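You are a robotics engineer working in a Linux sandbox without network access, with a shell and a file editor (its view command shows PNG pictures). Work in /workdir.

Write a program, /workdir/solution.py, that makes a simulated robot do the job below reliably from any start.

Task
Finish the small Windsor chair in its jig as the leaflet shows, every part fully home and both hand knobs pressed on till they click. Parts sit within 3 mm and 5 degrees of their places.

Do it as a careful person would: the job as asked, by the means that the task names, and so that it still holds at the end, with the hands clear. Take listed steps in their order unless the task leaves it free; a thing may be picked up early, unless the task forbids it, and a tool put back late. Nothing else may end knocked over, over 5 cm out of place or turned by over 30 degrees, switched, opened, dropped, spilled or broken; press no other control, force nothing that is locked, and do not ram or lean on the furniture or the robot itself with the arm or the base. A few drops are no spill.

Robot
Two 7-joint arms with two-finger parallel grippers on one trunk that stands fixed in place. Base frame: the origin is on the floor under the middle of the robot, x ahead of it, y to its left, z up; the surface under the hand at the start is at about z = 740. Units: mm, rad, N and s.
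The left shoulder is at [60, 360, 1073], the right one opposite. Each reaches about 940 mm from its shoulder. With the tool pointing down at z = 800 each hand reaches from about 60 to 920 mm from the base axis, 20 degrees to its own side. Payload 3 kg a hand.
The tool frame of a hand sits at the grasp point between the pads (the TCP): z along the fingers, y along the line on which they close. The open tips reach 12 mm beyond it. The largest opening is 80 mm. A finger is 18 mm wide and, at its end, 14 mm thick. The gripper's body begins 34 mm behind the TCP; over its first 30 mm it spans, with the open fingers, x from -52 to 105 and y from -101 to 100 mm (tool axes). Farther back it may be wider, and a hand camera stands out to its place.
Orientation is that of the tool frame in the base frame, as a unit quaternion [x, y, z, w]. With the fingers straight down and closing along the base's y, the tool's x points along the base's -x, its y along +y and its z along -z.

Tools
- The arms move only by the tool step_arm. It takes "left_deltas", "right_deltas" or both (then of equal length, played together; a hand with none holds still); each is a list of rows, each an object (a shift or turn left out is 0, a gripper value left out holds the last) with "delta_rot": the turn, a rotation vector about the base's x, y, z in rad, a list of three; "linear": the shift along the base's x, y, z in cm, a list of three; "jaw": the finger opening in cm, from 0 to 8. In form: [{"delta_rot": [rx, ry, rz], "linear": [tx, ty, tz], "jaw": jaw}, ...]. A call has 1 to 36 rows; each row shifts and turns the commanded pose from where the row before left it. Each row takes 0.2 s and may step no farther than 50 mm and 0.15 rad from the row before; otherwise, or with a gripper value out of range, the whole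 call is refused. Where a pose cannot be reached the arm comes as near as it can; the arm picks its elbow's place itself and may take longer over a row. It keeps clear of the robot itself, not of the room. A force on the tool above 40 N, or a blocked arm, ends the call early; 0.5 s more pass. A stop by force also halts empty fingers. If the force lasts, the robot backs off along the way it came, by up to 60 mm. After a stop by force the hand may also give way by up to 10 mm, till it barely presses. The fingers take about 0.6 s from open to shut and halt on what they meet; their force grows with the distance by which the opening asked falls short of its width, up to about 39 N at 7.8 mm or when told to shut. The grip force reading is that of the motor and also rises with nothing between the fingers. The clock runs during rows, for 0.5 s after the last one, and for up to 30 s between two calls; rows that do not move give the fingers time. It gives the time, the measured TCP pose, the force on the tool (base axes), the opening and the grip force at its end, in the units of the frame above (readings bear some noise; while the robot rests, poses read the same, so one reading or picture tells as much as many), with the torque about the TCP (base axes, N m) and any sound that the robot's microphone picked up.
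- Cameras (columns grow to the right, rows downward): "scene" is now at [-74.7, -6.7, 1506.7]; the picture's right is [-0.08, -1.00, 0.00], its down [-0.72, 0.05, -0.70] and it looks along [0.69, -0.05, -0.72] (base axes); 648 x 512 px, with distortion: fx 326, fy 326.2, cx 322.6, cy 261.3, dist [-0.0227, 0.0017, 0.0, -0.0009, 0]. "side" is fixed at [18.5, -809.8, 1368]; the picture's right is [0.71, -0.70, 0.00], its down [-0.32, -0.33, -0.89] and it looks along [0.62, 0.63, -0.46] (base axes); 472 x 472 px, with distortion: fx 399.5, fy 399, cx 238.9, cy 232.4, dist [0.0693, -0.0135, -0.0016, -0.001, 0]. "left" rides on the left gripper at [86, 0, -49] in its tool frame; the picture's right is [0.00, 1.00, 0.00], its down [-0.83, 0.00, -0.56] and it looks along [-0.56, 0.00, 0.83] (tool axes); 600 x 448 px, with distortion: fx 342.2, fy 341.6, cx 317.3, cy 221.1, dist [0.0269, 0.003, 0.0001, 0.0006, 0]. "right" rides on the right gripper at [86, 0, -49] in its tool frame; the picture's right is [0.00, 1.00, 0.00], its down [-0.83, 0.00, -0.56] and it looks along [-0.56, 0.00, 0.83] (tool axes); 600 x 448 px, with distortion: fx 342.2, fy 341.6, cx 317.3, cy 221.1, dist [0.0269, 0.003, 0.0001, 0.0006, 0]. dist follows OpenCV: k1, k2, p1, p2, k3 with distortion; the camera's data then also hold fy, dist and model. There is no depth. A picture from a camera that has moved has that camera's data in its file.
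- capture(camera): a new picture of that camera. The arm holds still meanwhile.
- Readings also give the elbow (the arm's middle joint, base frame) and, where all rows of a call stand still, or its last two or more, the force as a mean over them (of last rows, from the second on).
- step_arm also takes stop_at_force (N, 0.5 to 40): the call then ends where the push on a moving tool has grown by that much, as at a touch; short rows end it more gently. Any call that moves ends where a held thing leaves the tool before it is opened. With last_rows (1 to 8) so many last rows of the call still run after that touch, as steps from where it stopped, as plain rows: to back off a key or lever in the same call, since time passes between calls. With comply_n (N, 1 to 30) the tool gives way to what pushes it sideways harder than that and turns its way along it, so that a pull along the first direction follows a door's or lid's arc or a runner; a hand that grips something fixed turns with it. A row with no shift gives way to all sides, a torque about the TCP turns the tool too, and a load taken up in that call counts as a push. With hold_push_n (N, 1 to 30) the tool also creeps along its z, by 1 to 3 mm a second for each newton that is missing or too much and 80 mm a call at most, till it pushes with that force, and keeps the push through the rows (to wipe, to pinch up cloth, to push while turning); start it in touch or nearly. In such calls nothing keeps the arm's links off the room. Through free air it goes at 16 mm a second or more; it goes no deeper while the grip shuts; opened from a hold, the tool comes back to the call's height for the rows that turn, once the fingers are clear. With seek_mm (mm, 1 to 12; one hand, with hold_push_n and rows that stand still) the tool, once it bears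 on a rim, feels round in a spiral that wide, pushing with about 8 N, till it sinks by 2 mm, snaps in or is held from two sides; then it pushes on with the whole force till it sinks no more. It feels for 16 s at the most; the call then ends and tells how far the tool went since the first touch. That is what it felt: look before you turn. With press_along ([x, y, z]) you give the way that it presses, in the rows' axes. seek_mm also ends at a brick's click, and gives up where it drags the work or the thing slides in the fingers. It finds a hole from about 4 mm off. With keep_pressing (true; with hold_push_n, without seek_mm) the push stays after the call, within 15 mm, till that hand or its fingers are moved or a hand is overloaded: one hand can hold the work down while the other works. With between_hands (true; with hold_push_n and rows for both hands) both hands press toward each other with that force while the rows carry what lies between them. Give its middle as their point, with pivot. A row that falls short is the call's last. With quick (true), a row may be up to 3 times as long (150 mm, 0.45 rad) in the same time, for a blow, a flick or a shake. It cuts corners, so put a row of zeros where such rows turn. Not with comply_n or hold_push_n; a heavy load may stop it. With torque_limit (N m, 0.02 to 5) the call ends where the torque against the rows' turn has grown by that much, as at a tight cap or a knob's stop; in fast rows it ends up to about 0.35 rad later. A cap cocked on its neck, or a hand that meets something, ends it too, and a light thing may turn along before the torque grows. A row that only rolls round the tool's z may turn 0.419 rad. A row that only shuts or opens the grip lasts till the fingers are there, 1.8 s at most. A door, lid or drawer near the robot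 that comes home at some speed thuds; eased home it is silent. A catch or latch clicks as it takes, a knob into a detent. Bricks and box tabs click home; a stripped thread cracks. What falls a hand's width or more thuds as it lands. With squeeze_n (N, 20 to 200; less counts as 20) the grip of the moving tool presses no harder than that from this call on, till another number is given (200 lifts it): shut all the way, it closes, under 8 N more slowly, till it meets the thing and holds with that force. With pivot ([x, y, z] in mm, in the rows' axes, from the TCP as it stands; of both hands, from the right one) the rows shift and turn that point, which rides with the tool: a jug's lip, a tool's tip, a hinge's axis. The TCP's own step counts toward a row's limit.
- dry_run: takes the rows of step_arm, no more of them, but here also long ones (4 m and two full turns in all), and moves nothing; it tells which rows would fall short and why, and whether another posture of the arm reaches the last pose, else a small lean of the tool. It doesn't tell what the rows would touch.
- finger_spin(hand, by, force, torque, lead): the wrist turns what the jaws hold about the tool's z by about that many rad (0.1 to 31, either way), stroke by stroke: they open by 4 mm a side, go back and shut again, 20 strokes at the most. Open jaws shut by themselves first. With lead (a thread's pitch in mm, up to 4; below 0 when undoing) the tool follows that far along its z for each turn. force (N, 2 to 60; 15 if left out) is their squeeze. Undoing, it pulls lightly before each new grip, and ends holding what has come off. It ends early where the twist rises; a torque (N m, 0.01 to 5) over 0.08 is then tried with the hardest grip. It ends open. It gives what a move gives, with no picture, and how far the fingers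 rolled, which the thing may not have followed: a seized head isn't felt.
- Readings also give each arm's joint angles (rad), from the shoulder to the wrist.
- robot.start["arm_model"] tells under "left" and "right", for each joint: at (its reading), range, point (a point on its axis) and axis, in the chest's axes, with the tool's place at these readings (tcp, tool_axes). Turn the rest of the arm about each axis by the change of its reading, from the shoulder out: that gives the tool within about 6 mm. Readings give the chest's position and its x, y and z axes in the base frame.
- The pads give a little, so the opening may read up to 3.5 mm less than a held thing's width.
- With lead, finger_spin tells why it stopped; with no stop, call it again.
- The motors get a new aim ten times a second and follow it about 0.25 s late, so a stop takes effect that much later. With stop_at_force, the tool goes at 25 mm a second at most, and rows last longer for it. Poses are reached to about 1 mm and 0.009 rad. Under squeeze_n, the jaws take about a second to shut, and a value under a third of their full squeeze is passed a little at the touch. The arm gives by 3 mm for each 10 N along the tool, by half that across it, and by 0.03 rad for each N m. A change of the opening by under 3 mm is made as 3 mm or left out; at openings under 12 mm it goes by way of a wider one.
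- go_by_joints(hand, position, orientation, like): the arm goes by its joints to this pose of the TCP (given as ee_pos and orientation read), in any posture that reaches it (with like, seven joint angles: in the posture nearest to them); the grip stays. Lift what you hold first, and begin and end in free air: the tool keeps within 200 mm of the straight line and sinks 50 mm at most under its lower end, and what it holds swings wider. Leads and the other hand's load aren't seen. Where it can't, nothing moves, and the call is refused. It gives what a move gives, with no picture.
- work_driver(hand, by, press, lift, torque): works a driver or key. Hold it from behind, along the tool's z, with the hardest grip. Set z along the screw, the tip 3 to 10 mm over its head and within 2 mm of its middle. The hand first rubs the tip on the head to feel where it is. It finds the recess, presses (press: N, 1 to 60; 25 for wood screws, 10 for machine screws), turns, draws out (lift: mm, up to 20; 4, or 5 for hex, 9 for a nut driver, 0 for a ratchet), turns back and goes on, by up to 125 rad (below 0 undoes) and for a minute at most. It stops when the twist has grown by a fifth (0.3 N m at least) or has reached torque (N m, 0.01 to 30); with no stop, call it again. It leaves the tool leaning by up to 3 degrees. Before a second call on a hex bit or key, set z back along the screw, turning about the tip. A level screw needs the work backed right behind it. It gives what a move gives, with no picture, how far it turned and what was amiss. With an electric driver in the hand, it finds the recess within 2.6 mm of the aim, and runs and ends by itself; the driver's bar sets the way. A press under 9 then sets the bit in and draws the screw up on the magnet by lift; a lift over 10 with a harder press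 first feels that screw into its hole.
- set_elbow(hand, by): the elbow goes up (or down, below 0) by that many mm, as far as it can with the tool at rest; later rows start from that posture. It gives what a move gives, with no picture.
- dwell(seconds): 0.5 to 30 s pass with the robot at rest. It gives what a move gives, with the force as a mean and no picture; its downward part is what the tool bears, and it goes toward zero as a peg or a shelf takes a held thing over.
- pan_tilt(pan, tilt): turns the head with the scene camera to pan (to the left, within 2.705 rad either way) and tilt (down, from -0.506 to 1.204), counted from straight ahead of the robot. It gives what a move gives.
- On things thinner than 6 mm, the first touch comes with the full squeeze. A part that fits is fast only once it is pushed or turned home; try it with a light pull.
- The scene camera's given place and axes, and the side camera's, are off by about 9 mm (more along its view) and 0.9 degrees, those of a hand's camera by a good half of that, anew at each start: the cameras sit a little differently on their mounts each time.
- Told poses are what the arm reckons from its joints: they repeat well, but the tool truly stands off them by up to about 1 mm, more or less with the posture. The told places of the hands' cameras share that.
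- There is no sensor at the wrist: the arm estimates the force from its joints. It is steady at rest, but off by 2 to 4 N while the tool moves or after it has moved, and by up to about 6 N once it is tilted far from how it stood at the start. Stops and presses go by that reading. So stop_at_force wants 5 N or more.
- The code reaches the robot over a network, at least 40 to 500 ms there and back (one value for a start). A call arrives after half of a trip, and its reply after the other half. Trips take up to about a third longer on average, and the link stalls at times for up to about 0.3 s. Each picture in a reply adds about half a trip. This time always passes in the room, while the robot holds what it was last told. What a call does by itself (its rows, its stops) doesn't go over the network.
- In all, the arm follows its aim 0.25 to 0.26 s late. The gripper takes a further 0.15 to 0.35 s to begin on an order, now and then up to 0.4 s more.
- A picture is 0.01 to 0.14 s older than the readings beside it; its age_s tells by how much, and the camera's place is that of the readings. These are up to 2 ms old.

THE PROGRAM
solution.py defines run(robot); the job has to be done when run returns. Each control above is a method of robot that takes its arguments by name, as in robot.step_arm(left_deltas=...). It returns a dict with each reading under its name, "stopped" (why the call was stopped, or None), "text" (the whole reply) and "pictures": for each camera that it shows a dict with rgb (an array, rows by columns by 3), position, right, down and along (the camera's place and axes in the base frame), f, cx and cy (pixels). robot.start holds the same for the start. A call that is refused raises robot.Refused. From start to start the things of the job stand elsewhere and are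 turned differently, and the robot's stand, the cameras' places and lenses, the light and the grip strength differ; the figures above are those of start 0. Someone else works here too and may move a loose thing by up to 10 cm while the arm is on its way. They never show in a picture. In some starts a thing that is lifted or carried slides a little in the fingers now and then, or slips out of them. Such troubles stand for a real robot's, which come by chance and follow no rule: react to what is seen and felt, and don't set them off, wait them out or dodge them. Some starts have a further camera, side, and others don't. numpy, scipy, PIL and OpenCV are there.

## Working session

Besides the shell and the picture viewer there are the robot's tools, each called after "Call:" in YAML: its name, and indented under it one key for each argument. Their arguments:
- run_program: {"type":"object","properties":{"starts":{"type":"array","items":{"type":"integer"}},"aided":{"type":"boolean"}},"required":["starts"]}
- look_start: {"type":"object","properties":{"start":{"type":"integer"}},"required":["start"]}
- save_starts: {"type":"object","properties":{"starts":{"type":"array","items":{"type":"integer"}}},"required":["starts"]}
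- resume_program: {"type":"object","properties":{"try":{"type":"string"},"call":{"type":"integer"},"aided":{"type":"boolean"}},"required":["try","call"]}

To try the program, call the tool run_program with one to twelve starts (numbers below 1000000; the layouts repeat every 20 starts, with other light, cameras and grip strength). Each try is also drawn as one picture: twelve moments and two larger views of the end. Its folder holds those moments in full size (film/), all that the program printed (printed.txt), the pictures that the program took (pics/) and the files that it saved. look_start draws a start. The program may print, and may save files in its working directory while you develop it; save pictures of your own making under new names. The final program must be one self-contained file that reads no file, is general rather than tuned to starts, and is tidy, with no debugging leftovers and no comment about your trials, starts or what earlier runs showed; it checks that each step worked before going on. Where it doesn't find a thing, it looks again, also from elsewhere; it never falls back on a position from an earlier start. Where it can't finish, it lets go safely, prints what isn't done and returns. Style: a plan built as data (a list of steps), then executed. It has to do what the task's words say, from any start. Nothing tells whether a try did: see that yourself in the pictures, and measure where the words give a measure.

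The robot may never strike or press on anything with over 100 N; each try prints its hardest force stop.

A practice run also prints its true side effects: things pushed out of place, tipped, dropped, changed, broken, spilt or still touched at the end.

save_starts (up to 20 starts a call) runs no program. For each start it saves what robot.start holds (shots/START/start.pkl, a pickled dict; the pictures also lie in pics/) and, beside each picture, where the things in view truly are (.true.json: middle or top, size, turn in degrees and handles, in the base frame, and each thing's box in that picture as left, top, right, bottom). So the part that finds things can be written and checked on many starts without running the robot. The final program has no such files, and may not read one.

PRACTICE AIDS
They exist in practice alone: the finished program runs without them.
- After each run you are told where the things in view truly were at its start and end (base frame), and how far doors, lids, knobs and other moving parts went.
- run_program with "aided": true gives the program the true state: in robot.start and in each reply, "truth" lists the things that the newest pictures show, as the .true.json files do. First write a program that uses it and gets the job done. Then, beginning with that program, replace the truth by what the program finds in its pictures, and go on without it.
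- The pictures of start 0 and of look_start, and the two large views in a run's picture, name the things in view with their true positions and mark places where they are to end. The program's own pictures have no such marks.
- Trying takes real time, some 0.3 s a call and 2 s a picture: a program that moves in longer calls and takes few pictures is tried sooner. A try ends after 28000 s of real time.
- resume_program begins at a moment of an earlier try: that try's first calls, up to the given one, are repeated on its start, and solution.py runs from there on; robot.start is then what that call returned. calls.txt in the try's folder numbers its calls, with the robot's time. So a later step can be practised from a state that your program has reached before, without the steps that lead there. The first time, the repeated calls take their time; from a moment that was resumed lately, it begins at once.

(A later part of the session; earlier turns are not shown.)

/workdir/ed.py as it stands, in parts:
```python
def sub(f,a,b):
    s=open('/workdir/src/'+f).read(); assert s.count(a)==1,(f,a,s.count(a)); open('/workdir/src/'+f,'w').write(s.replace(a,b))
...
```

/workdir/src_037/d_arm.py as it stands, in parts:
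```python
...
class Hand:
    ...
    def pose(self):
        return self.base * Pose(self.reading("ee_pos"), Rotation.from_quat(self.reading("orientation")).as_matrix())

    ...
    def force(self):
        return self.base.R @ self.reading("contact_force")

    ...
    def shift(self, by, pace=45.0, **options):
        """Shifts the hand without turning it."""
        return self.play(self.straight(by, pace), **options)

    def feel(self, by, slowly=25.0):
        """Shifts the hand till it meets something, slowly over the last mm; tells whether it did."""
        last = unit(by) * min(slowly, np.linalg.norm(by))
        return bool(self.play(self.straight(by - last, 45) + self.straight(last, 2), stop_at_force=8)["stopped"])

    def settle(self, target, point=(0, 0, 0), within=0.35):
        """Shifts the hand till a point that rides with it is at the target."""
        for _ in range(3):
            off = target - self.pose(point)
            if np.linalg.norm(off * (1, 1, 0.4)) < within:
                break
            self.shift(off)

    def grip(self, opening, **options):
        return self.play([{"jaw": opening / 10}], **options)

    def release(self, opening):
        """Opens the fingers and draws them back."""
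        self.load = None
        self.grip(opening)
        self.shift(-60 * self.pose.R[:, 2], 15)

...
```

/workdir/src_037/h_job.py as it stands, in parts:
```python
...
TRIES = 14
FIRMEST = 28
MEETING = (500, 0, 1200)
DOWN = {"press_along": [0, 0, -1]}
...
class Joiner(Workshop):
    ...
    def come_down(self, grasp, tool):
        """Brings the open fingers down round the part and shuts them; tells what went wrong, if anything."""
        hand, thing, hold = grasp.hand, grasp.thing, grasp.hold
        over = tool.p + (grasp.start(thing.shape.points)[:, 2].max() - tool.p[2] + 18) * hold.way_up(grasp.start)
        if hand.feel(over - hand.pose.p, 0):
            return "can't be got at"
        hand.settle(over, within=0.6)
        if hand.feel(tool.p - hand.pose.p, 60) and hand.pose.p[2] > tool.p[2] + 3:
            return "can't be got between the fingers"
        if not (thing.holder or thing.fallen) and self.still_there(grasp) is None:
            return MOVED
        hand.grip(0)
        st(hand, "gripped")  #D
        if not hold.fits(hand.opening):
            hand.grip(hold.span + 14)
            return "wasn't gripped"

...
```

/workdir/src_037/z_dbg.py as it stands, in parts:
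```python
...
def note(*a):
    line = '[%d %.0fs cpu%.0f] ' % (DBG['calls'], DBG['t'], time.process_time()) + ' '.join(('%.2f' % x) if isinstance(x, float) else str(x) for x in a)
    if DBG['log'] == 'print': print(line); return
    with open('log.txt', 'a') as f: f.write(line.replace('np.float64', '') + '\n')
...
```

Call:
resume_program:
  try: "037_start308"
  call: 723

```text
start 308: the program ran to its end; ended at 1048 s after 3 calls; force stops 0; side effects: wc arm is still touched; picture: runs/040_start308/film.png
truly, at the start (base frame, mm): long spindle middle [558.0, 395.0, 835.0], turned -83.0 degrees; long spindle middle [564.0, 351.0, 835.0], turned -83.0 degrees; long spindle middle [570.0, 306.0, 835.0], turned -83.0 degrees; long spindle middle [576.0, 261.0, 835.0], turned -83.0 degrees; long spindle middle [582.0, 217.0, 835.0], turned -83.0 degrees; short spindle middle [507.0, 366.0, 789.0], turned -83.0 degrees; short spindle middle [513.0, 321.0, 789.0], turned -83.0 degrees; short spindle middle [518.0, 277.0, 789.0], turned -83.0 degrees; short spindle middle [524.0, 232.0, 789.0], turned -83.0 degrees; arm post middle [455.0, 336.0, 793.0], turned -83.0 degrees; arm post middle [467.0, 247.0, 793.0], turned -83.0 degrees; bent arm rail middle [613.0, -265.0, 749.0], turned 95.0 degrees; curved crest rail middle [391.0, -397.0, 755.0], turned 3.0 degrees; walnut leg wedge middle [352.0, 324.0, 759.0], turned -93.0 degrees; walnut leg wedge middle [350.0, 284.0, 759.0], turned -93.0 degrees; walnut leg wedge middle [347.0, 244.0, 759.0], turned -93.0 degrees
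truly, at the end (base frame, mm): long spindle middle [595.0, 56.0, 946.0], turned -116.0 degrees; long spindle middle [611.0, 30.0, 946.0], turned -159.0 degrees; long spindle middle [616.0, 0.0, 946.0], turned -179.0 degrees; long spindle middle [611.0, -30.0, 946.0], turned 161.0 degrees; long spindle middle [595.0, -57.0, 946.0], turned -75.0 degrees; short spindle middle [568.0, -79.0, 900.0], turned 37.0 degrees; short spindle middle [568.0, 78.0, 900.0], turned -1.0 degrees; short spindle middle [534.0, 87.0, 900.0], turned -112.0 degrees; short spindle middle [534.0, -88.0, 900.0], turned -44.0 degrees; arm post middle [492.0, 87.0, 904.0], turned 90.0 degrees; arm post middle [492.0, -89.0, 904.0], turned -99.0 degrees; bent arm rail middle [613.0, -264.0, 788.0], turned 96.0 degrees; curved crest rail middle [391.0, -397.0, 755.0], turned 3.0 degrees; walnut leg wedge middle [470.0, 52.0, 878.0], turned -90.0 degrees; walnut leg wedge middle [470.0, -52.0, 878.0], turned -90.0 degrees; walnut leg wedge middle [554.0, 35.0, 877.0], turned -90.0 degrees
[657.7, -347.9, 752.2] [0.0, 0.8, 2.6] [0.03, -0.05, 0.05] 35.3 None None
[657.7, -347.8, 752.4] [0.5, 1.1, 2.5] [0.04, -0.02, 0.02] 20.8 None None
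[658.0, -348.2, 791.9] [0.8, 0.4, -0.7] [-0.06, 0.08, 0.0] 20.8 None None
```

```bash
cd /workdir && cat > t.py <<'E'
from ed import *
sub('d_arm.py','''    def release(self, opening):''','''    def shut(self):
        """Shuts the fingers; a stop by force leaves them slack, so they are then shut once more."""
        if self.grip(0)["stopped"]:
            self.grip(0)

    def release(self, opening):''')
sub('h_job.py','''        hand.settle(over, within=0.6)
        if hand.feel(tool.p - hand.pose.p, 60) and hand.pose.p[2] > tool.p[2] + 3:
            return "can't be got between the fingers"
''','''        hand.settle(over, within=0.6)
        in_free_air = hand.force[2]
        if hand.feel(tool.p - hand.pose.p, 60) and hand.pose.p[2] > tool.p[2] + 3:
            return "can't be got between the fingers"
        if (leaning := hand.force[2] - in_free_air) > 4:
            note("  leaning", leaning, hand.pose.p - tool.p)  #D
            hand.shift(leaning * GIVE * Z)
''')
sub('h_job.py','''FIRMEST = 28
''','''FIRMEST = 28    # the hardest push, in N
GIVE = 0.35     # by how many mm the arm gives for each N
''')
s=open('src/h_job.py').read(); print(s.count('.grip(0)')); open('src/h_job.py','w').write(s.replace('.grip(0)','.shut()'))
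E
python t.py; grep -n "shut()" src/*.py; ./mk.sh x6.py; python -c "compile(open('solution.py').read(),'s','exec')"
```

```text
4
src/h_job.py:148:        hand.shut()
src/h_job.py:297:        hand.shut()
src/h_job.py:312:        hand.shut()
src/h_job.py:406:        taker.shut()
```

Call:
run_program:
  starts: [317,318,319,320,321,322,323,324,325,326,327,328]

```text
start 317: the program ran to its end; ended at 854 s after 634 calls; force stops 0; side effects: none; picture: runs/041_start317/film.png
truly, at the start (base frame, mm): long spindle middle [786.0, 404.0, 835.0], turned -89.0 degrees; long spindle middle [787.0, 359.0, 835.0], turned -89.0 degrees; long spindle middle [788.0, 314.0, 835.0], turned -89.0 degrees; long spindle middle [790.0, 269.0, 835.0], turned -89.0 degrees; long spindle middle [791.0, 224.0, 835.0], turned -89.0 degrees; short spindle middle [732.0, 380.0, 789.0], turned -89.0 degrees; short spindle middle [733.0, 335.0, 789.0], turned -89.0 degrees; short spindle middle [734.0, 290.0, 789.0], turned -89.0 degrees; short spindle middle [735.0, 245.0, 789.0], turned -89.0 degrees; arm post middle [677.0, 356.0, 793.0], turned -89.0 degrees; arm post middle [680.0, 266.0, 793.0], turned -89.0 degrees; bent arm rail middle [790.0, -284.0, 752.0], turned 40.0 degrees; curved crest rail middle [509.0, -249.0, 755.0], turned -91.0 degrees; walnut leg wedge middle [609.0, 350.0, 759.0], turned -109.0 degrees; walnut leg wedge middle [596.0, 312.0, 759.0], turned -109.0 degrees; walnut leg wedge middle [583.0, 274.0, 759.0], turned -109.0 degrees
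truly, at the end (base frame, mm): long spindle middle [745.0, 56.0, 946.0], turned -110.0 degrees; long spindle middle [761.0, 30.0, 946.0], turned -148.0 degrees; long spindle middle [766.0, 0.0, 946.0], turned -175.0 degrees; long spindle middle [761.0, -30.0, 946.0], turned -179.0 degrees; long spindle middle [745.0, -57.0, 946.0], turned -135.0 degrees; short spindle middle [718.0, -78.0, 900.0], turned 23.0 degrees; short spindle middle [718.0, 78.0, 900.0], turned -18.0 degrees; short spindle middle [684.0, -88.0, 900.0], turned -14.0 degrees; short spindle middle [684.0, 88.0, 900.0], turned -98.0 degrees; arm post middle [642.0, 88.0, 904.0], turned -120.0 degrees; arm post middle [642.0, -88.0, 905.0], turned -88.0 degrees; bent arm rail middle [699.0, 0.0, 937.0], turned -90.0 degrees; curved crest rail middle [748.0, -1.0, 1035.0], turned -90.0 degrees; walnut leg wedge middle [620.0, 52.0, 878.0], turned -90.0 degrees; walnut leg wedge middle [620.0, -52.0, 878.0], turned -90.0 degrees; walnut leg wedge middle [704.0, 36.0, 877.0], turned -90.0 degrees
DONE

start 318: the program ran to its end; ended at 1022 s after 691 calls; force stops 0; side effects: none; picture: runs/041_start318/film.png
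truly, at the start (base frame, mm): long spindle middle [606.0, 326.0, 835.0], turned -114.0 degrees; long spindle middle [588.0, 285.0, 835.0], turned -114.0 degrees; long spindle middle [570.0, 244.0, 835.0], turned -114.0 degrees; long spindle middle [551.0, 203.0, 835.0], turned -114.0 degrees; long spindle middle [533.0, 162.0, 835.0], turned -114.0 degrees; short spindle middle [547.0, 328.0, 789.0], turned -114.0 degrees; short spindle middle [529.0, 287.0, 789.0], turned -114.0 degrees; short spindle middle [510.0, 246.0, 789.0], turned -114.0 degrees; short spindle middle [492.0, 205.0, 789.0], turned -114.0 degrees; arm post middle [488.0, 330.0, 793.0], turned -114.0 degrees; arm post middle [451.0, 248.0, 793.0], turned -114.0 degrees; bent arm rail middle [557.0, -279.0, 758.0], turned -95.0 degrees; curved crest rail middle [348.0, -169.0, 755.0], turned -92.0 degrees; walnut leg wedge middle [359.0, 298.0, 759.0], turned -99.0 degrees; walnut leg wedge middle [353.0, 259.0, 759.0], turned -99.0 degrees; walnut leg wedge middle [346.0, 219.0, 759.0], turned -99.0 degrees
truly, at the end (base frame, mm): long spindle middle [596.0, 57.0, 946.0], turned -144.0 degrees; long spindle middle [611.0, 30.0, 946.0], turned -159.0 degrees; long spindle middle [616.0, 0.0, 946.0], turned 176.0 degrees; long spindle middle [611.0, -30.0, 946.0], turned 158.0 degrees; long spindle middle [595.0, -57.0, 946.0], turned -159.0 degrees; short spindle middle [568.0, -78.0, 900.0], turned 40.0 degrees; short spindle middle [568.0, 79.0, 900.0], turned -27.0 degrees; short spindle middle [534.0, 88.0, 900.0], turned -121.0 degrees; short spindle middle [534.0, -88.0, 900.0], turned -165.0 degrees; arm post middle [492.0, -88.0, 904.0], turned -166.0 degrees; arm post middle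 [492.0, 88.0, 905.0], turned -126.0 degrees; bent arm rail middle [549.0, 0.0, 937.0], turned -90.0 degrees; curved crest rail middle [599.0, 0.0, 1035.0], turned -90.0 degrees; walnut leg wedge middle [470.0, 52.0, 878.0], turned -90.0 degrees; walnut leg wedge middle [470.0, -52.0, 878.0], turned -90.0 degrees; walnut leg wedge middle [554.0, 36.0, 877.0], turned -90.0 degrees
DONE

start 319: the program ran to its end; ended at 897 s after 677 calls; force stops 0; side effects: none; picture: runs/041_start319/film.png
truly, at the start (base frame, mm): long spindle middle [640.0, 261.0, 835.0], turned -101.0 degrees; long spindle middle [631.0, 217.0, 835.0], turned -101.0 degrees; long spindle middle [623.0, 173.0, 835.0], turned -101.0 degrees; long spindle middle [614.0, 129.0, 835.0], turned -101.0 degrees; long spindle middle [605.0, 85.0, 835.0], turned -101.0 degrees; short spindle middle [582.0, 250.0, 789.0], turned -101.0 degrees; short spindle middle [573.0, 206.0, 789.0], turned -101.0 degrees; short spindle middle [564.0, 162.0, 789.0], turned -101.0 degrees; short spindle middle [556.0, 117.0, 789.0], turned -101.0 degrees; arm post middle [524.0, 238.0, 793.0], turned -101.0 degrees; arm post middle [506.0, 150.0, 793.0], turned -101.0 degrees; bent arm rail middle [533.0, -424.0, 758.0], turned -75.0 degrees; curved crest rail middle [360.0, -305.0, 755.0], turned -93.0 degrees; walnut leg wedge middle [388.0, 260.0, 759.0], turned -96.0 degrees; walnut leg wedge middle [383.0, 220.0, 759.0], turned -96.0 degrees; walnut leg wedge middle [379.0, 180.0, 759.0], turned -96.0 degrees
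truly, at the end (base frame, mm): long spindle middle [596.0, -44.0, 946.0], turned -129.0 degrees; long spindle middle [611.0, -70.0, 946.0], turned -158.0 degrees; long spindle middle [617.0, -101.0, 946.0], turned 180.0 degrees; long spindle middle [611.0, -131.0, 946.0], turned 156.0 degrees; long spindle middle [596.0, -157.0, 946.0], turned -158.0 degrees; short spindle middle [568.0, -179.0, 900.0], turned 30.0 degrees; short spindle middle [569.0, -22.0, 900.0], turned -35.0 degrees; short spindle middle [535.0, -13.0, 900.0], turned -120.0 degrees; short spindle middle [535.0, -188.0, 900.0], turned -37.0 degrees; arm post middle [493.0, -12.0, 904.0], turned -129.0 degrees; arm post middle [492.0, -188.0, 904.0], turned -96.0 degrees; bent arm rail middle [550.0, -100.0, 937.0], turned -90.0 degrees; curved crest rail middle [599.0, -101.0, 1035.0], turned -90.0 degrees; walnut leg wedge middle [471.0, -48.0, 878.0], turned -90.0 degrees; walnut leg wedge middle [470.0, -152.0, 878.0], turned -90.0 degrees; walnut leg wedge middle [555.0, -65.0, 877.0], turned -90.0 degrees
DONE

start 320: the program ran to its end; ended at 1081 s after 705 calls; force stops 0; side effects: none; picture: runs/041_start320/film.png
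truly, at the start (base frame, mm): long spindle middle [726.0, 285.0, 835.0], turned -64.0 degrees; long spindle middle [746.0, 244.0, 835.0], turned -64.0 degrees; long spindle middle [766.0, 204.0, 835.0], turned -64.0 degrees; long spindle middle [787.0, 164.0, 835.0], turned -64.0 degrees; long spindle middle [807.0, 123.0, 835.0], turned -64.0 degrees; short spindle middle [687.0, 240.0, 789.0], turned -64.0 degrees; short spindle middle [707.0, 200.0, 789.0], turned -64.0 degrees; short spindle middle [727.0, 159.0, 789.0], turned -64.0 degrees; short spindle middle [747.0, 119.0, 789.0], turned -64.0 degrees; arm post middle [648.0, 195.0, 793.0], turned -64.0 degrees; arm post middle [688.0, 115.0, 793.0], turned -64.0 degrees; bent arm rail middle [688.0, -339.0, 753.0], turned -11.0 degrees; curved crest rail middle [453.0, -155.0, 755.0], turned -80.0 degrees; walnut leg wedge middle [521.0, 166.0, 759.0], turned -122.0 degrees; walnut leg wedge middle [500.0, 132.0, 759.0], turned -122.0 degrees; walnut leg wedge middle [479.0, 98.0, 759.0], turned -122.0 degrees
truly, at the end (base frame, mm): long spindle middle [696.0, -157.0, 946.0], turned -97.0 degrees; long spindle middle [716.0, -100.0, 946.0], turned -121.0 degrees; long spindle middle [711.0, -70.0, 946.0], turned -106.0 degrees; long spindle middle [695.0, -44.0, 946.0], turned -83.0 degrees; long spindle middle [711.0, -130.0, 946.0], turned -175.0 degrees; short spindle middle [668.0, -179.0, 900.0], turned 9.0 degrees; short spindle middle [668.0, -22.0, 900.0], turned 0.0 degrees; short spindle middle [634.0, -188.0, 900.0], turned -14.0 degrees; short spindle middle [634.0, -13.0, 900.0], turned -85.0 degrees; arm post middle [592.0, -188.0, 904.0], turned -89.0 degrees; arm post middle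 [592.0, -12.0, 904.0], turned -36.0 degrees; bent arm rail middle [649.0, -100.0, 937.0], turned -90.0 degrees; curved crest rail middle [698.0, -101.0, 1035.0], turned -90.0 degrees; walnut leg wedge middle [654.0, -64.0, 877.0], turned -90.0 degrees; walnut leg wedge middle [654.0, -136.0, 877.0], turned -90.0 degrees; walnut leg wedge middle [570.0, -49.0, 878.0], turned -90.0 degrees
DONE

start 321: the program ran to its end; ended at 1025 s after 637 calls; force stops 0; side effects: wc chair was pushed out of place; picture: runs/041_start321/film.png
truly, at the start (base frame, mm): long spindle middle [665.0, 350.0, 835.0], turned -89.0 degrees; long spindle middle [666.0, 305.0, 835.0], turned -89.0 degrees; long spindle middle [666.0, 260.0, 835.0], turned -89.0 degrees; long spindle middle [667.0, 215.0, 835.0], turned -89.0 degrees; long spindle middle [667.0, 170.0, 835.0], turned -89.0 degrees; short spindle middle [610.0, 327.0, 789.0], turned -89.0 degrees; short spindle middle [611.0, 282.0, 789.0], turned -89.0 degrees; short spindle middle [612.0, 237.0, 789.0], turned -89.0 degrees; short spindle middle [612.0, 192.0, 789.0], turned -89.0 degrees; arm post middle [556.0, 304.0, 793.0], turned -89.0 degrees; arm post middle [557.0, 214.0, 793.0], turned -89.0 degrees; bent arm rail middle [585.0, -377.0, 752.0], turned 79.0 degrees; curved crest rail middle [390.0, -434.0, 755.0], turned 19.0 degrees; walnut leg wedge middle [419.0, 330.0, 759.0], turned -118.0 degrees; walnut leg wedge middle [401.0, 295.0, 759.0], turned -118.0 degrees; walnut leg wedge middle [382.0, 260.0, 759.0], turned -118.0 degrees
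truly, at the end (base frame, mm): long spindle middle [431.0, -325.0, 745.0], turned 131.0 degrees; long spindle middle [396.0, -274.0, 879.0], turned 71.0 degrees; long spindle middle [459.0, -337.0, 946.0], turned 68.0 degrees; long spindle middle [433.0, -321.0, 946.0], turned 38.0 degrees; long spindle middle [414.0, -297.0, 946.0], turned -172.0 degrees; short spindle middle [403.0, -263.0, 900.0], turned -82.0 degrees; short spindle middle [549.0, -321.0, 900.0], turned -112.0 degrees; short spindle middle [570.0, -293.0, 900.0], turned 128.0 degrees; short spindle middle [407.0, -229.0, 900.0], turned 68.0 degrees; arm post middle [586.0, -254.0, 904.0], turned 128.0 degrees; arm post middle [423.0, -189.0, 904.0], turned 158.0 degrees; bent arm rail middle [347.0, -692.0, 758.0], turned -23.0 degrees; curved crest rail middle [390.0, -434.0, 755.0], turned 19.0 degrees; walnut leg wedge middle [448.0, -266.0, 877.0], turned 158.0 degrees; walnut leg wedge middle [515.0, -293.0, 878.0], turned 158.0 degrees; walnut leg wedge middle [436.0, -170.0, 877.0], turned -110.0 degrees
arm rail: the arm rail slipped out of the fingers
TROUBLE arm rail the arm rail isn't to be seen anywhere

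start 322: the program ran to its end; ended at 884 s after 664 calls; force stops 0; side effects: none; picture: runs/041_start322/film.png
truly, at the start (base frame, mm): long spindle middle [618.0, 315.0, 835.0], turned -78.0 degrees; long spindle middle [627.0, 271.0, 835.0], turned -78.0 degrees; long spindle middle [636.0, 227.0, 835.0], turned -78.0 degrees; long spindle middle [645.0, 183.0, 835.0], turned -78.0 degrees; long spindle middle [654.0, 139.0, 835.0], turned -78.0 degrees; short spindle middle [569.0, 282.0, 789.0], turned -78.0 degrees; short spindle middle [578.0, 238.0, 789.0], turned -78.0 degrees; short spindle middle [587.0, 194.0, 789.0], turned -78.0 degrees; short spindle middle [596.0, 150.0, 789.0], turned -78.0 degrees; arm post middle [519.0, 249.0, 793.0], turned -78.0 degrees; arm post middle [538.0, 161.0, 793.0], turned -78.0 degrees; bent arm rail middle [645.0, -367.0, 758.0], turned -88.0 degrees; curved crest rail middle [462.0, -278.0, 755.0], turned 37.0 degrees; walnut leg wedge middle [424.0, 174.0, 759.0], turned -103.0 degrees; walnut leg wedge middle [416.0, 135.0, 759.0], turned -103.0 degrees; walnut leg wedge middle [407.0, 96.0, 759.0], turned -103.0 degrees
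truly, at the end (base frame, mm): long spindle middle [661.0, -80.0, 946.0], turned -140.0 degrees; long spindle middle [666.0, -50.0, 946.0], turned -117.0 degrees; long spindle middle [661.0, -20.0, 946.0], turned -93.0 degrees; long spindle middle [646.0, 6.0, 946.0], turned -92.0 degrees; long spindle middle [645.0, -107.0, 946.0], turned -63.0 degrees; short spindle middle [618.0, -129.0, 900.0], turned 35.0 degrees; short spindle middle [618.0, 28.0, 900.0], turned -2.0 degrees; short spindle middle [584.0, -138.0, 900.0], turned -12.0 degrees; arm post middle [542.0, -138.0, 904.0], turned -100.0 degrees; arm post middle [542.0, 38.0, 904.0], turned -49.0 degrees; bent arm rail middle [599.0, -50.0, 937.0], turned -90.0 degrees; curved crest rail middle [648.0, -50.0, 1035.0], turned -91.0 degrees; walnut leg wedge middle [520.0, 2.0, 878.0], turned -90.0 degrees; walnut leg wedge middle [520.0, -102.0, 878.0], turned -90.0 degrees; walnut leg wedge middle [604.0, -14.0, 877.0], turned -90.0 degrees; walnut leg wedge middle [604.0, -86.0, 877.0], turned -90.0 degrees
DONE

start 323: the program ran to its end; ended at 1047 s after 683 calls; force stops 0; side effects: none; picture: runs/041_start323/film.png
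truly, at the start (base frame, mm): long spindle middle [631.0, 404.0, 835.0], turned -104.0 degrees; long spindle middle [621.0, 360.0, 835.0], turned -104.0 degrees; long spindle middle [610.0, 316.0, 835.0], turned -104.0 degrees; long spindle middle [600.0, 272.0, 835.0], turned -104.0 degrees; long spindle middle [589.0, 229.0, 835.0], turned -104.0 degrees; short spindle middle [573.0, 395.0, 789.0], turned -104.0 degrees; short spindle middle [562.0, 351.0, 789.0], turned -104.0 degrees; short spindle middle [551.0, 307.0, 789.0], turned -104.0 degrees; short spindle middle [541.0, 263.0, 789.0], turned -104.0 degrees; arm post middle [514.0, 386.0, 793.0], turned -104.0 degrees; arm post middle [493.0, 298.0, 793.0], turned -104.0 degrees; bent arm rail middle [580.0, -308.0, 749.0], turned 1.0 degrees; curved crest rail middle [388.0, -166.0, 755.0], turned -97.0 degrees; walnut leg wedge middle [355.0, 427.0, 759.0], turned -76.0 degrees; walnut leg wedge middle [365.0, 388.0, 759.0], turned -76.0 degrees; walnut leg wedge middle [374.0, 350.0, 759.0], turned -76.0 degrees
truly, at the end (base frame, mm): long spindle middle [596.0, 106.0, 946.0], turned -145.0 degrees; long spindle middle [611.0, 80.0, 946.0], turned -160.0 degrees; long spindle middle [616.0, 50.0, 946.0], turned 180.0 degrees; long spindle middle [611.0, 20.0, 946.0], turned 157.0 degrees; long spindle middle [596.0, -7.0, 946.0], turned -150.0 degrees; short spindle middle [568.0, -29.0, 900.0], turned 33.0 degrees; short spindle middle [568.0, 128.0, 900.0], turned -29.0 degrees; short spindle middle [534.0, 138.0, 900.0], turned -120.0 degrees; short spindle middle [534.0, -38.0, 900.0], turned -42.0 degrees; arm post middle [492.0, 138.0, 904.0], turned -137.0 degrees; arm post middle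 [492.0, -38.0, 904.0], turned -161.0 degrees; bent arm rail middle [549.0, 50.0, 937.0], turned -90.0 degrees; curved crest rail middle [599.0, 50.0, 1035.0], turned -90.0 degrees; walnut leg wedge middle [470.0, 101.0, 878.0], turned -90.0 degrees; walnut leg wedge middle [470.0, -2.0, 878.0], turned -91.0 degrees; walnut leg wedge middle [554.0, 85.0, 877.0], turned -90.0 degrees
DONE

start 324: the program ran to its end; ended at 1206 s after 730 calls; force stops 0; side effects: none; picture: runs/041_start324/film.png
truly, at the start (base frame, mm): long spindle middle [750.0, 253.0, 835.0], turned -88.0 degrees; long spindle middle [751.0, 208.0, 835.0], turned -88.0 degrees; long spindle middle [753.0, 163.0, 835.0], turned -88.0 degrees; long spindle middle [754.0, 118.0, 835.0], turned -88.0 degrees; long spindle middle [755.0, 73.0, 835.0], turned -88.0 degrees; short spindle middle [696.0, 229.0, 789.0], turned -88.0 degrees; short spindle middle [697.0, 184.0, 789.0], turned -88.0 degrees; short spindle middle [698.0, 139.0, 789.0], turned -88.0 degrees; short spindle middle [700.0, 94.0, 789.0], turned -88.0 degrees; arm post middle [641.0, 205.0, 793.0], turned -88.0 degrees; arm post middle [644.0, 115.0, 793.0], turned -88.0 degrees; bent arm rail middle [749.0, -403.0, 749.0], turned 92.0 degrees; curved crest rail middle [522.0, -421.0, 755.0], turned 30.0 degrees; walnut leg wedge middle [539.0, 115.0, 759.0], turned -102.0 degrees; walnut leg wedge middle [531.0, 76.0, 759.0], turned -102.0 degrees; walnut leg wedge middle [523.0, 37.0, 759.0], turned -102.0 degrees
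truly, at the end (base frame, mm): long spindle middle [746.0, -94.0, 946.0], turned -107.0 degrees; long spindle middle [761.0, -120.0, 946.0], turned -166.0 degrees; long spindle middle [766.0, -150.0, 946.0], turned 176.0 degrees; long spindle middle [761.0, -180.0, 946.0], turned 158.0 degrees; long spindle middle [746.0, -207.0, 946.0], turned -115.0 degrees; short spindle middle [718.0, -72.0, 900.0], turned -44.0 degrees; short spindle middle [684.0, -62.0, 900.0], turned -118.0 degrees; short spindle middle [684.0, -238.0, 900.0], turned -130.0 degrees; short spindle middle [718.0, -229.0, 900.0], turned -118.0 degrees; arm post middle [642.0, -62.0, 905.0], turned -118.0 degrees; arm post middle [642.0, -238.0, 904.0], turned -122.0 degrees; bent arm rail middle [699.0, -150.0, 937.0], turned -90.0 degrees; curved crest rail middle [749.0, -150.0, 1035.0], turned -90.0 degrees; walnut leg wedge middle [620.0, -98.0, 878.0], turned -90.0 degrees; walnut leg wedge middle [620.0, -202.0, 878.0], turned -90.0 degrees; walnut leg wedge middle [704.0, -114.0, 877.0], turned -90.0 degrees
DONE

start 325: the program ran to its end; ended at 1052 s after 700 calls; force stops 0; side effects: none; picture: runs/041_start325/film.png
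truly, at the start (base frame, mm): long spindle middle [638.0, 184.0, 835.0], turned -112.0 degrees; long spindle middle [621.0, 142.0, 835.0], turned -112.0 degrees; long spindle middle [605.0, 101.0, 835.0], turned -112.0 degrees; long spindle middle [588.0, 59.0, 835.0], turned -112.0 degrees; long spindle middle [571.0, 17.0, 835.0], turned -112.0 degrees; short spindle middle [579.0, 184.0, 789.0], turned -112.0 degrees; short spindle middle [562.0, 142.0, 789.0], turned -112.0 degrees; short spindle middle [545.0, 100.0, 789.0], turned -112.0 degrees; short spindle middle [528.0, 59.0, 789.0], turned -112.0 degrees; arm post middle [519.0, 183.0, 793.0], turned -112.0 degrees; arm post middle [486.0, 100.0, 793.0], turned -112.0 degrees; bent arm rail middle [547.0, -472.0, 754.0], turned -90.0 degrees; curved crest rail middle [386.0, -453.0, 755.0], turned -114.0 degrees; walnut leg wedge middle [336.0, 229.0, 759.0], turned -80.0 degrees; walnut leg wedge middle [343.0, 190.0, 759.0], turned -80.0 degrees; walnut leg wedge middle [350.0, 150.0, 759.0], turned -80.0 degrees
truly, at the end (base frame, mm): long spindle middle [546.0, -96.0, 946.0], turned -126.0 degrees; long spindle middle [561.0, -122.0, 946.0], turned -153.0 degrees; long spindle middle [566.0, -153.0, 946.0], turned -180.0 degrees; long spindle middle [561.0, -183.0, 946.0], turned 161.0 degrees; long spindle middle [546.0, -209.0, 946.0], turned -175.0 degrees; short spindle middle [518.0, -231.0, 900.0], turned 30.0 degrees; short spindle middle [518.0, -74.0, 900.0], turned -5.0 degrees; short spindle middle [484.0, -65.0, 900.0], turned -120.0 degrees; short spindle middle [484.0, -240.0, 900.0], turned -40.0 degrees; arm post middle [442.0, -65.0, 904.0], turned -120.0 degrees; arm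 post middle [442.0, -241.0, 904.0], turned -100.0 degrees; bent arm rail middle [499.0, -153.0, 937.0], turned -90.0 degrees; curved crest rail middle [548.0, -152.0, 1035.0], turned -90.0 degrees; walnut leg wedge middle [421.0, -101.0, 878.0], turned -90.0 degrees; walnut leg wedge middle [420.0, -204.0, 878.0], turned -90.0 degrees; walnut leg wedge middle [505.0, -117.0, 878.0], turned -90.0 degrees
DONE

start 326: the program ran to its end; ended at 1157 s after 734 calls; force stops 0; side effects: none; picture: runs/041_start326/film.png
truly, at the start (base frame, mm): long spindle middle [807.0, 186.0, 835.0], turned -115.0 degrees; long spindle middle [789.0, 145.0, 835.0], turned -115.0 degrees; long spindle middle [770.0, 104.0, 835.0], turned -115.0 degrees; long spindle middle [751.0, 63.0, 835.0], turned -115.0 degrees; long spindle middle [732.0, 23.0, 835.0], turned -115.0 degrees; short spindle middle [748.0, 189.0, 789.0], turned -115.0 degrees; short spindle middle [729.0, 148.0, 789.0], turned -115.0 degrees; short spindle middle [710.0, 107.0, 789.0], turned -115.0 degrees; short spindle middle [692.0, 66.0, 789.0], turned -115.0 degrees; arm post middle [689.0, 191.0, 793.0], turned -115.0 degrees; arm post middle [651.0, 110.0, 793.0], turned -115.0 degrees; bent arm rail middle [764.0, -442.0, 751.0], turned 7.0 degrees; curved crest rail middle [551.0, -445.0, 755.0], turned -79.0 degrees; walnut leg wedge middle [532.0, 200.0, 759.0], turned -100.0 degrees; walnut leg wedge middle [526.0, 160.0, 759.0], turned -100.0 degrees; walnut leg wedge middle [519.0, 121.0, 759.0], turned -100.0 degrees
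truly, at the end (base frame, mm): long spindle middle [745.0, -94.0, 946.0], turned -133.0 degrees; long spindle middle [760.0, -120.0, 946.0], turned 179.0 degrees; long spindle middle [766.0, -150.0, 946.0], turned 150.0 degrees; long spindle middle [761.0, -181.0, 946.0], turned 134.0 degrees; long spindle middle [746.0, -207.0, 946.0], turned -147.0 degrees; short spindle middle [718.0, -72.0, 900.0], turned -53.0 degrees; short spindle middle [684.0, -63.0, 900.0], turned -121.0 degrees; short spindle middle [684.0, -238.0, 900.0], turned -135.0 degrees; short spindle middle [718.0, -229.0, 900.0], turned 0.0 degrees; arm post middle [642.0, -63.0, 904.0], turned -142.0 degrees; arm post middle [642.0, -239.0, 905.0], turned -143.0 degrees; bent arm rail middle [699.0, -151.0, 937.0], turned -90.0 degrees; curved crest rail middle [748.0, -150.0, 1035.0], turned -89.0 degrees; walnut leg wedge middle [620.0, -99.0, 878.0], turned -90.0 degrees; walnut leg wedge middle [620.0, -202.0, 878.0], turned -90.0 degrees; walnut leg wedge middle [704.0, -114.0, 877.0], turned -90.0 degrees
DONE

start 327: the program ran to its end; ended at 942 s after 707 calls; force stops 0; side effects: none; picture: runs/041_start327/film.png
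truly, at the start (base frame, mm): long spindle middle [715.0, 430.0, 835.0], turned -66.0 degrees; long spindle middle [734.0, 389.0, 835.0], turned -66.0 degrees; long spindle middle [752.0, 348.0, 835.0], turned -66.0 degrees; long spindle middle [771.0, 307.0, 835.0], turned -66.0 degrees; long spindle middle [789.0, 266.0, 835.0], turned -66.0 degrees; short spindle middle [674.0, 387.0, 789.0], turned -66.0 degrees; short spindle middle [693.0, 346.0, 789.0], turned -66.0 degrees; short spindle middle [712.0, 305.0, 789.0], turned -66.0 degrees; short spindle middle [730.0, 264.0, 789.0], turned -66.0 degrees; arm post middle [634.0, 344.0, 793.0], turned -66.0 degrees; arm post middle [671.0, 262.0, 793.0], turned -66.0 degrees; bent arm rail middle [604.0, -256.0, 758.0], turned -83.0 degrees; curved crest rail middle [441.0, -39.0, 755.0], turned 127.0 degrees; walnut leg wedge middle [499.0, 359.0, 759.0], turned -109.0 degrees; walnut leg wedge middle [486.0, 322.0, 759.0], turned -109.0 degrees; walnut leg wedge middle [473.0, 284.0, 759.0], turned -109.0 degrees
truly, at the end (base frame, mm): long spindle middle [711.0, 20.0, 946.0], turned -127.0 degrees; long spindle middle [716.0, 50.0, 946.0], turned -116.0 degrees; long spindle middle [711.0, 80.0, 946.0], turned -95.0 degrees; long spindle middle [695.0, 106.0, 946.0], turned -85.0 degrees; long spindle middle [696.0, -7.0, 946.0], turned -49.0 degrees; short spindle middle [668.0, -29.0, 900.0], turned 34.0 degrees; short spindle middle [668.0, 128.0, 900.0], turned -17.0 degrees; short spindle middle [634.0, 137.0, 900.0], turned -102.0 degrees; short spindle middle [634.0, -38.0, 900.0], turned -39.0 degrees; arm post middle [592.0, -38.0, 904.0], turned -100.0 degrees; arm post middle [592.0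, 138.0, 904.0], turned -120.0 degrees; bent arm rail middle [649.0, 50.0, 937.0], turned -90.0 degrees; curved crest rail middle [698.0, 50.0, 1035.0], turned -90.0 degrees; walnut leg wedge middle [654.0, 85.0, 877.0], turned -90.0 degrees; walnut leg wedge middle [570.0, -2.0, 878.0], turned -90.0 degrees; walnut leg wedge middle [570.0, 101.0, 878.0], turned -90.0 degrees
DONE

start 328: the program ran to its end; ended at 972 s after 732 calls; force stops 0; side effects: none; picture: runs/041_start328/film.png
truly, at the start (base frame, mm): long spindle middle [558.0, 395.0, 835.0], turned -83.0 degrees; long spindle middle [564.0, 351.0, 835.0], turned -83.0 degrees; long spindle middle [570.0, 306.0, 835.0], turned -83.0 degrees; long spindle middle [576.0, 261.0, 835.0], turned -83.0 degrees; long spindle middle [582.0, 217.0, 835.0], turned -83.0 degrees; short spindle middle [507.0, 366.0, 789.0], turned -83.0 degrees; short spindle middle [513.0, 321.0, 789.0], turned -83.0 degrees; short spindle middle [518.0, 277.0, 789.0], turned -83.0 degrees; short spindle middle [524.0, 232.0, 789.0], turned -83.0 degrees; arm post middle [455.0, 336.0, 793.0], turned -83.0 degrees; arm post middle [467.0, 247.0, 793.0], turned -83.0 degrees; bent arm rail middle [613.0, -265.0, 749.0], turned 95.0 degrees; curved crest rail middle [391.0, -397.0, 755.0], turned 3.0 degrees; walnut leg wedge middle [352.0, 324.0, 759.0], turned -93.0 degrees; walnut leg wedge middle [350.0, 284.0, 759.0], turned -93.0 degrees; walnut leg wedge middle [347.0, 244.0, 759.0], turned -93.0 degrees
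truly, at the end (base frame, mm): long spindle middle [616.0, 0.0, 946.0], turned -116.0 degrees; long spindle middle [611.0, 30.0, 946.0], turned -101.0 degrees; long spindle middle [596.0, 56.0, 946.0], turned -106.0 degrees; long spindle middle [610.0, -30.0, 946.0], turned 161.0 degrees; long spindle middle [595.0, -57.0, 946.0], turned -70.0 degrees; short spindle middle [568.0, -78.0, 900.0], turned 32.0 degrees; short spindle middle [568.0, 78.0, 900.0], turned -28.0 degrees; short spindle middle [534.0, -88.0, 900.0], turned -42.0 degrees; arm post middle [492.0, 88.0, 905.0], turned -99.0 degrees; arm post middle [492.0, -88.0, 905.0], turned -92.0 degrees; bent arm rail middle [549.0, 0.0, 937.0], turned -90.0 degrees; curved crest rail middle [598.0, -1.0, 1035.0], turned -91.0 degrees; walnut leg wedge middle [470.0, 52.0, 878.0], turned -90.0 degrees; walnut leg wedge middle [470.0, -52.0, 878.0], turned -90.0 degrees; walnut leg wedge middle [554.0, 36.0, 877.0], turned -90.0 degrees; walnut leg wedge middle [554.0, -36.0, 877.0], turned -90.0 degrees
hand knob 1 of 2: the hand knob isn't where it was
DONE
```

```bash
cd /workdir; ls runs | tail -20; ls runs/041_start321 | head -50; grep -n "==" runs/041_start321/log.txt | head -60
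```

```text
037_start312
037_start313
037_start314
037_start315
037_start316
038_start308
039_start308
040_start308
041_start317
041_start318
041_start319
041_start320
041_start321
041_start322
041_start323
041_start324
041_start325
041_start326
041_start327
041_start328
calls.txt
case107.pkl
case117.pkl
case133.pkl
case143.pkl
case160.pkl
case172.pkl
case188.pkl
case199.pkl
case221.pkl
case229.pkl
case249.pkl
case254.pkl
case264.pkl
case282.pkl
case292.pkl
case307.pkl
case317.pkl
case332.pkl
case342.pkl
case362.pkl
case373.pkl
case393.pkl
case404.pkl
case422.pkl
case431.pkl
case447.pkl
case459.pkl
case478.pkl
case486.pkl
case502.pkl
case513.pkl
case541.pkl
case549.pkl
case556.pkl
film
film.png
log.txt
p006.pkl
p009.pkl
p012.pkl
p015.pkl
p018.pkl
p021.pkl
p024.pkl
p027.pkl
p030.pkl
p033.pkl
p036.pkl
p039.pkl
21:[91 115s cpu19] == wedge 1 of 4 left cost 1.42 tilt 20 [ 0.  0. 30.] az -28 0 
35:[117 156s cpu22] == wedge 2 of 4 left cost 1.54 tilt 20 [ 0.  0. 30.] az -29 0 
48:[143 195s cpu24] == wedge 3 of 4 left cost 1.85 tilt 20 [ 0.  0. 30.] az -31 0 
64:[172 236s cpu26] == wedge 4 of 4 left cost 1.30 tilt 20 [ 0.  0. 30.] az -29 0 
89:[205 282s cpu30] == long spindle 1 of 5 left cost 0.43 tilt 0 [  0.   0. 158.] az -53 -40 
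102:[229 322s cpu33] == long spindle 2 of 5 left cost 0.65 tilt 10 [  0.   0. 158.] az 28 -80 
120:[264 376s cpu38] == long spindle 3 of 5 left cost 0.54 tilt 10 [  0.   0. 158.] az 32 -60 
135:[292 422s cpu41] == long spindle 4 of 5 left cost 0.51 tilt 10 [  0.   0. 158.] az 34 -40 
148:[317 462s cpu44] == long spindle 5 of 5 left cost 0.42 tilt 10 [  0.   0. 158.] az 0 -30 
161:[342 501s cpu49] == short spindle 1 of 4 left cost 2.45 tilt 40 [ 0.  0. 62.] az -85 30 
177:[373 556s cpu55] == short spindle 2 of 4 left cost 3.26 tilt 40 [ 0.  0. 62.] az -147 -60 
193:[404 619s cpu58] == short spindle 3 of 4 left cost 0.90 tilt 15 [ 0.  0. 62.] az -39 -120 
209:[431 668s cpu62] == short spindle 4 of 4 left cost 0.29 tilt 10 [ 0.  0. 62.] az -7 -30 
224:[459 714s cpu65] == arm post 1 of 2 left cost 0.40 tilt 0 [ 0.  0. 68.] az -35 -40 
237:[486 756s cpu67] == arm post 2 of 2 left cost 0.30 tilt 0 [ 0.  0. 68.] az -11 -40 
252:[521 814s cpu72] == arm rail right cost 3.18 tilt 0 [ 0. 88. 11.] az -11 180 
```

```bash
cd /workdir; sed -n 235,330p runs/041_start321/log.txt | cut -c1-260; tail -50 runs/041_start321/calls.txt | cut -c1-200
```

```text
[486 756s cpu67] set 0.89 [-19.3 -87.6 -18. ] yaw -40.0 lean [-0.1  0.1] off [0.73 0.39 0.03] [0.9, 0.86]
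[486 756s cpu67] STATE 14
[486 756s cpu67] == arm post 2 of 2 left cost 0.30 tilt 0 [ 0.  0. 68.] az -11 -40 
[492 764s cpu68] before grip 1.00 [-0.33  0.34  0.1 ] p492
[496 774s cpu68] gripped left [ 44.03 353.41 -61.82] F [ 0.5 -1.4  0.9] T [ 0.13  0.09 -0.21] open 16.80
[497 775s cpu68] lifted left [ 43.42 353.41 -21.82] F [-0.2 -1.7 -0.9] T [ 0.05  0.18 -0.39] open 16.80
[502 781s cpu68]   anchor 0.77 [0.61 0.18 0.23] p501
[502 781s cpu68]   anchor 0.85 [ 0.72  0.07 -0.15] p502
[502 781s cpu70] in hand 0.84 [-21.7  89.2  25.8] yaw -40.0 lean [ 0.1 -1.1] moved [-1.15  0.33 -0.07  0.57 -0.25  0.  ] [0.92, 0.7, 0.79]
[508 794s cpu70]   ! left step_arm [-19.28  88.66  49.14] F [ 0.4 -0.6  1.2] open 16.80 ["stopped in row 26 (left hand): FORCE"]
[508 794s cpu70] lowered -0.13 [ 0.4 -0.6  1.2]
[509 796s cpu70] pushed 15 {} -0.53 [-1.  -0.3 15. ] 16.80
[513 799s cpu70]   anchor 0.86 [ 0.52 -0.02  0.28] p512
[513 799s cpu70]   anchor 0.85 [ 0.77  0.08 -0.15] p513
[513 799s cpu70] set 0.77 [-20.4  87.7 -18. ] yaw -40.0 lean [-0.1  0. ] off [-0.38 -0.31  0.04] [0.84, 0.68, 0.76]
[513 799s cpu70] STATE 15
[521 814s cpu71] inspect arm rail 0.96 [ 109.6 -334.  -132.6] yaw 169.0 lean [ 4.7 -1. ] [ 0.75 -0.29  1.38] ['p518', 'p521']
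[521 814s cpu72] == arm rail right cost 3.18 tilt 0 [ 0. 88. 11.] az -11 180 
[527 822s cpu73] before grip 0.75 [ 1.04  0.14 -0.62] p527
[534 832s cpu73] before grip 0.93 [ 1.04 -0.44  0.1 ] p534
[535 834s cpu73] gripped right [  93.83 -420.67 -121.37] F [ 0.8 -0.9  1.9] T [0.03 0.25 0.22] open 20.60
[536 836s cpu73] lifted right [  93.92 -419.56  -81.57] F [-1. -1.  0.] T [ 0.   -0.2  -0.13] open 20.60
[541 848s cpu75]   anchor 0.79 [ 0.26 -0.62 -0.18] p540
[541 848s cpu75]   anchor 0.36 [ 0.06 -0.14  0.33] p541
[541 848s cpu77] in hand 0.80 [ -0.6  -2.  187.1] yaw -0.3 lean [-0.4  0.3] moved [-0.77 -0.71  2.19 -0.28 -0.45 -0.19] [0.63, 0.86, 0.83]
[544 858s cpu77] lowered 1.15 [ 0.7 -0.1  4.7]
[545 860s cpu77] pushed 15 {} 0.47 [ 0.1 -0.7 13.9] 20.60
[549 864s cpu77]   anchor 0.85 [ 0.67 -1.13 -0.47] p548
[549 864s cpu77]   anchor 0.42 [ 0.04 -0.05  0.11] p549
[549 864s cpu77] set 0.74 [ 1.4  0.7 59. ] yaw 0.0 lean [-0.4 -0. ] off [1.42 0.67 2.97] [0.48, 0.92, 0.83]
[556 880s cpu78]   anchor 0.98 [ 0.59 -1.13 -0.42] p555
[556 880s cpu78]   anchor 0.00 [0. 0. 0.] p556
[556 880s cpu78] set 0.72 [ 1.7  0.3 58.7] yaw 0.1 lean [-0.7  0. ] off [1.71 0.29 2.67] [0.49, 0.89, 0.78]
[559 891s cpu78] RETRY arm rail the arm rail slipped out of the fingers
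[559 891s cpu78] STATE retry
[561 898s cpu78]   ! right step_arm [ -64.49 -401.    260.61] F [-0.8  0.2 -0.4] open 0.00 ['heard: thud']
[562 899s cpu78]   unwound right [ 0.06 -0.52 -0.24  2.37 -0.12  1.28 -0.12]
[573 916s cpu87] TRUTH []
[576 929s cpu87]   elbow left 105.81 [ 0.28 -0.56 -0.42  2.36 -0.22  1.3  -0.03] [-2.24 18.62 -0.12]
[577 931s cpu87]   elbow left 83.43 [ 0.09 -0.52 -0.27  2.37 -0.13  1.28 -0.11] [-1.5  11.12 -0.16]
[599 958s cpu87]   ! right step_arm [ -36.86 -361.33  201.21] F [ 0.9  1.  -0.4] open 79.80 ['heard: thud']
[605 964s cpu106] TRUTH []
[620 1003s cpu106]   elbow left 62.14 [ 0.15 -0.53 -0.32  2.37 -0.16  1.29 -0.07] [-2.04 13.15 -0.34]
[621 1004s cpu106]   elbow left 61.74 [ 0.15 -0.53 -0.32  2.37 -0.16  1.29 -0.07] [-2.04 13.15 -0.34]
[630 1018s cpu106]   elbow right -85.75 [ 0.27 -0.73 -0.16  2.68 -0.1   1.18 -1.04] [ 1.37 -8.87  0.09]
[631 1019s cpu106]   elbow right -45.34 [ 0.27 -0.73 -0.16  2.68 -0.1   1.18 -1.04] [ 1.28 -8.93  0.52]
[637 1025s cpu138] TRUTH []
[637 1025s cpu138] TROUBLE Traceback (most recent call last):
  File "solution.py", line 2306, in run
    shop.do(step); save_state(shop,k+1)
    ~~~~~~~^^^^^^
  File "solution.py", line 2204, in do
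    if self.attempt(step):
       ~~~~~~~~~~~~^^^^^^
  File "solution.py", line 2179, in attempt
    grasp = self.grasp = self.choose(step)
                         ~~~~~~~~~~~^^^^^^
  File "solution.py", line 1865, in choose
    self.refind(thing)
    ~~~~~~~~~~~^^^^^^^
  File "solution.py", line 1740, in refind
    raise Hopeless(f"the {thing.kind.name} isn't to be seen anywhere")
<run_path>.Hopeless: the arm rail isn't to be seen anywhere

[637 1025s cpu138] STATE 99
588 945.5 s step_arm
589 945.8 s capture
590 946.3 s dry_run
591 948.7 s step_arm
592 949.0 s dry_run
593 951.6 s step_arm
594 951.9 s capture
595 952.4 s dry_run
596 954.6 s step_arm
597 954.9 s capture
598 955.4 s dry_run
599 958.4 s step_arm
600 958.7 s capture
601 959.1 s dry_run
602 962.1 s step_arm
603 962.4 s capture
604 962.9 s dry_run
605 964.5 s step_arm
606 983.4 s dry_run
607 987.4 s step_arm
608 987.6 s capture
609 988.1 s dry_run
610 992.0 s step_arm
611 992.2 s capture
612 992.7 s dry_run
613 996.0 s step_arm
614 996.2 s capture
615 996.7 s dry_run
616 999.8 s step_arm
617 1000.1 s capture
618 1000.6 s dry_run
619 1002.2 s step_arm
620 1003.3 s set_elbow
621 1004.4 s set_elbow
622 1004.7 s dry_run
623 1008.0 s step_arm
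624 1008.3 s capture
625 1008.8 s dry_run
626 1012.4 s step_arm
627 1012.7 s capture
628 1013.2 s dry_run
629 1016.9 s step_arm
630 1018.1 s set_elbow
631 1019.2 s set_elbow
632 1019.5 s capture
633 1020.0 s dry_run
634 1022.4 s step_arm
635 1022.7 s capture
636 1023.2 s dry_run
637 1024.8 s step_arm
```

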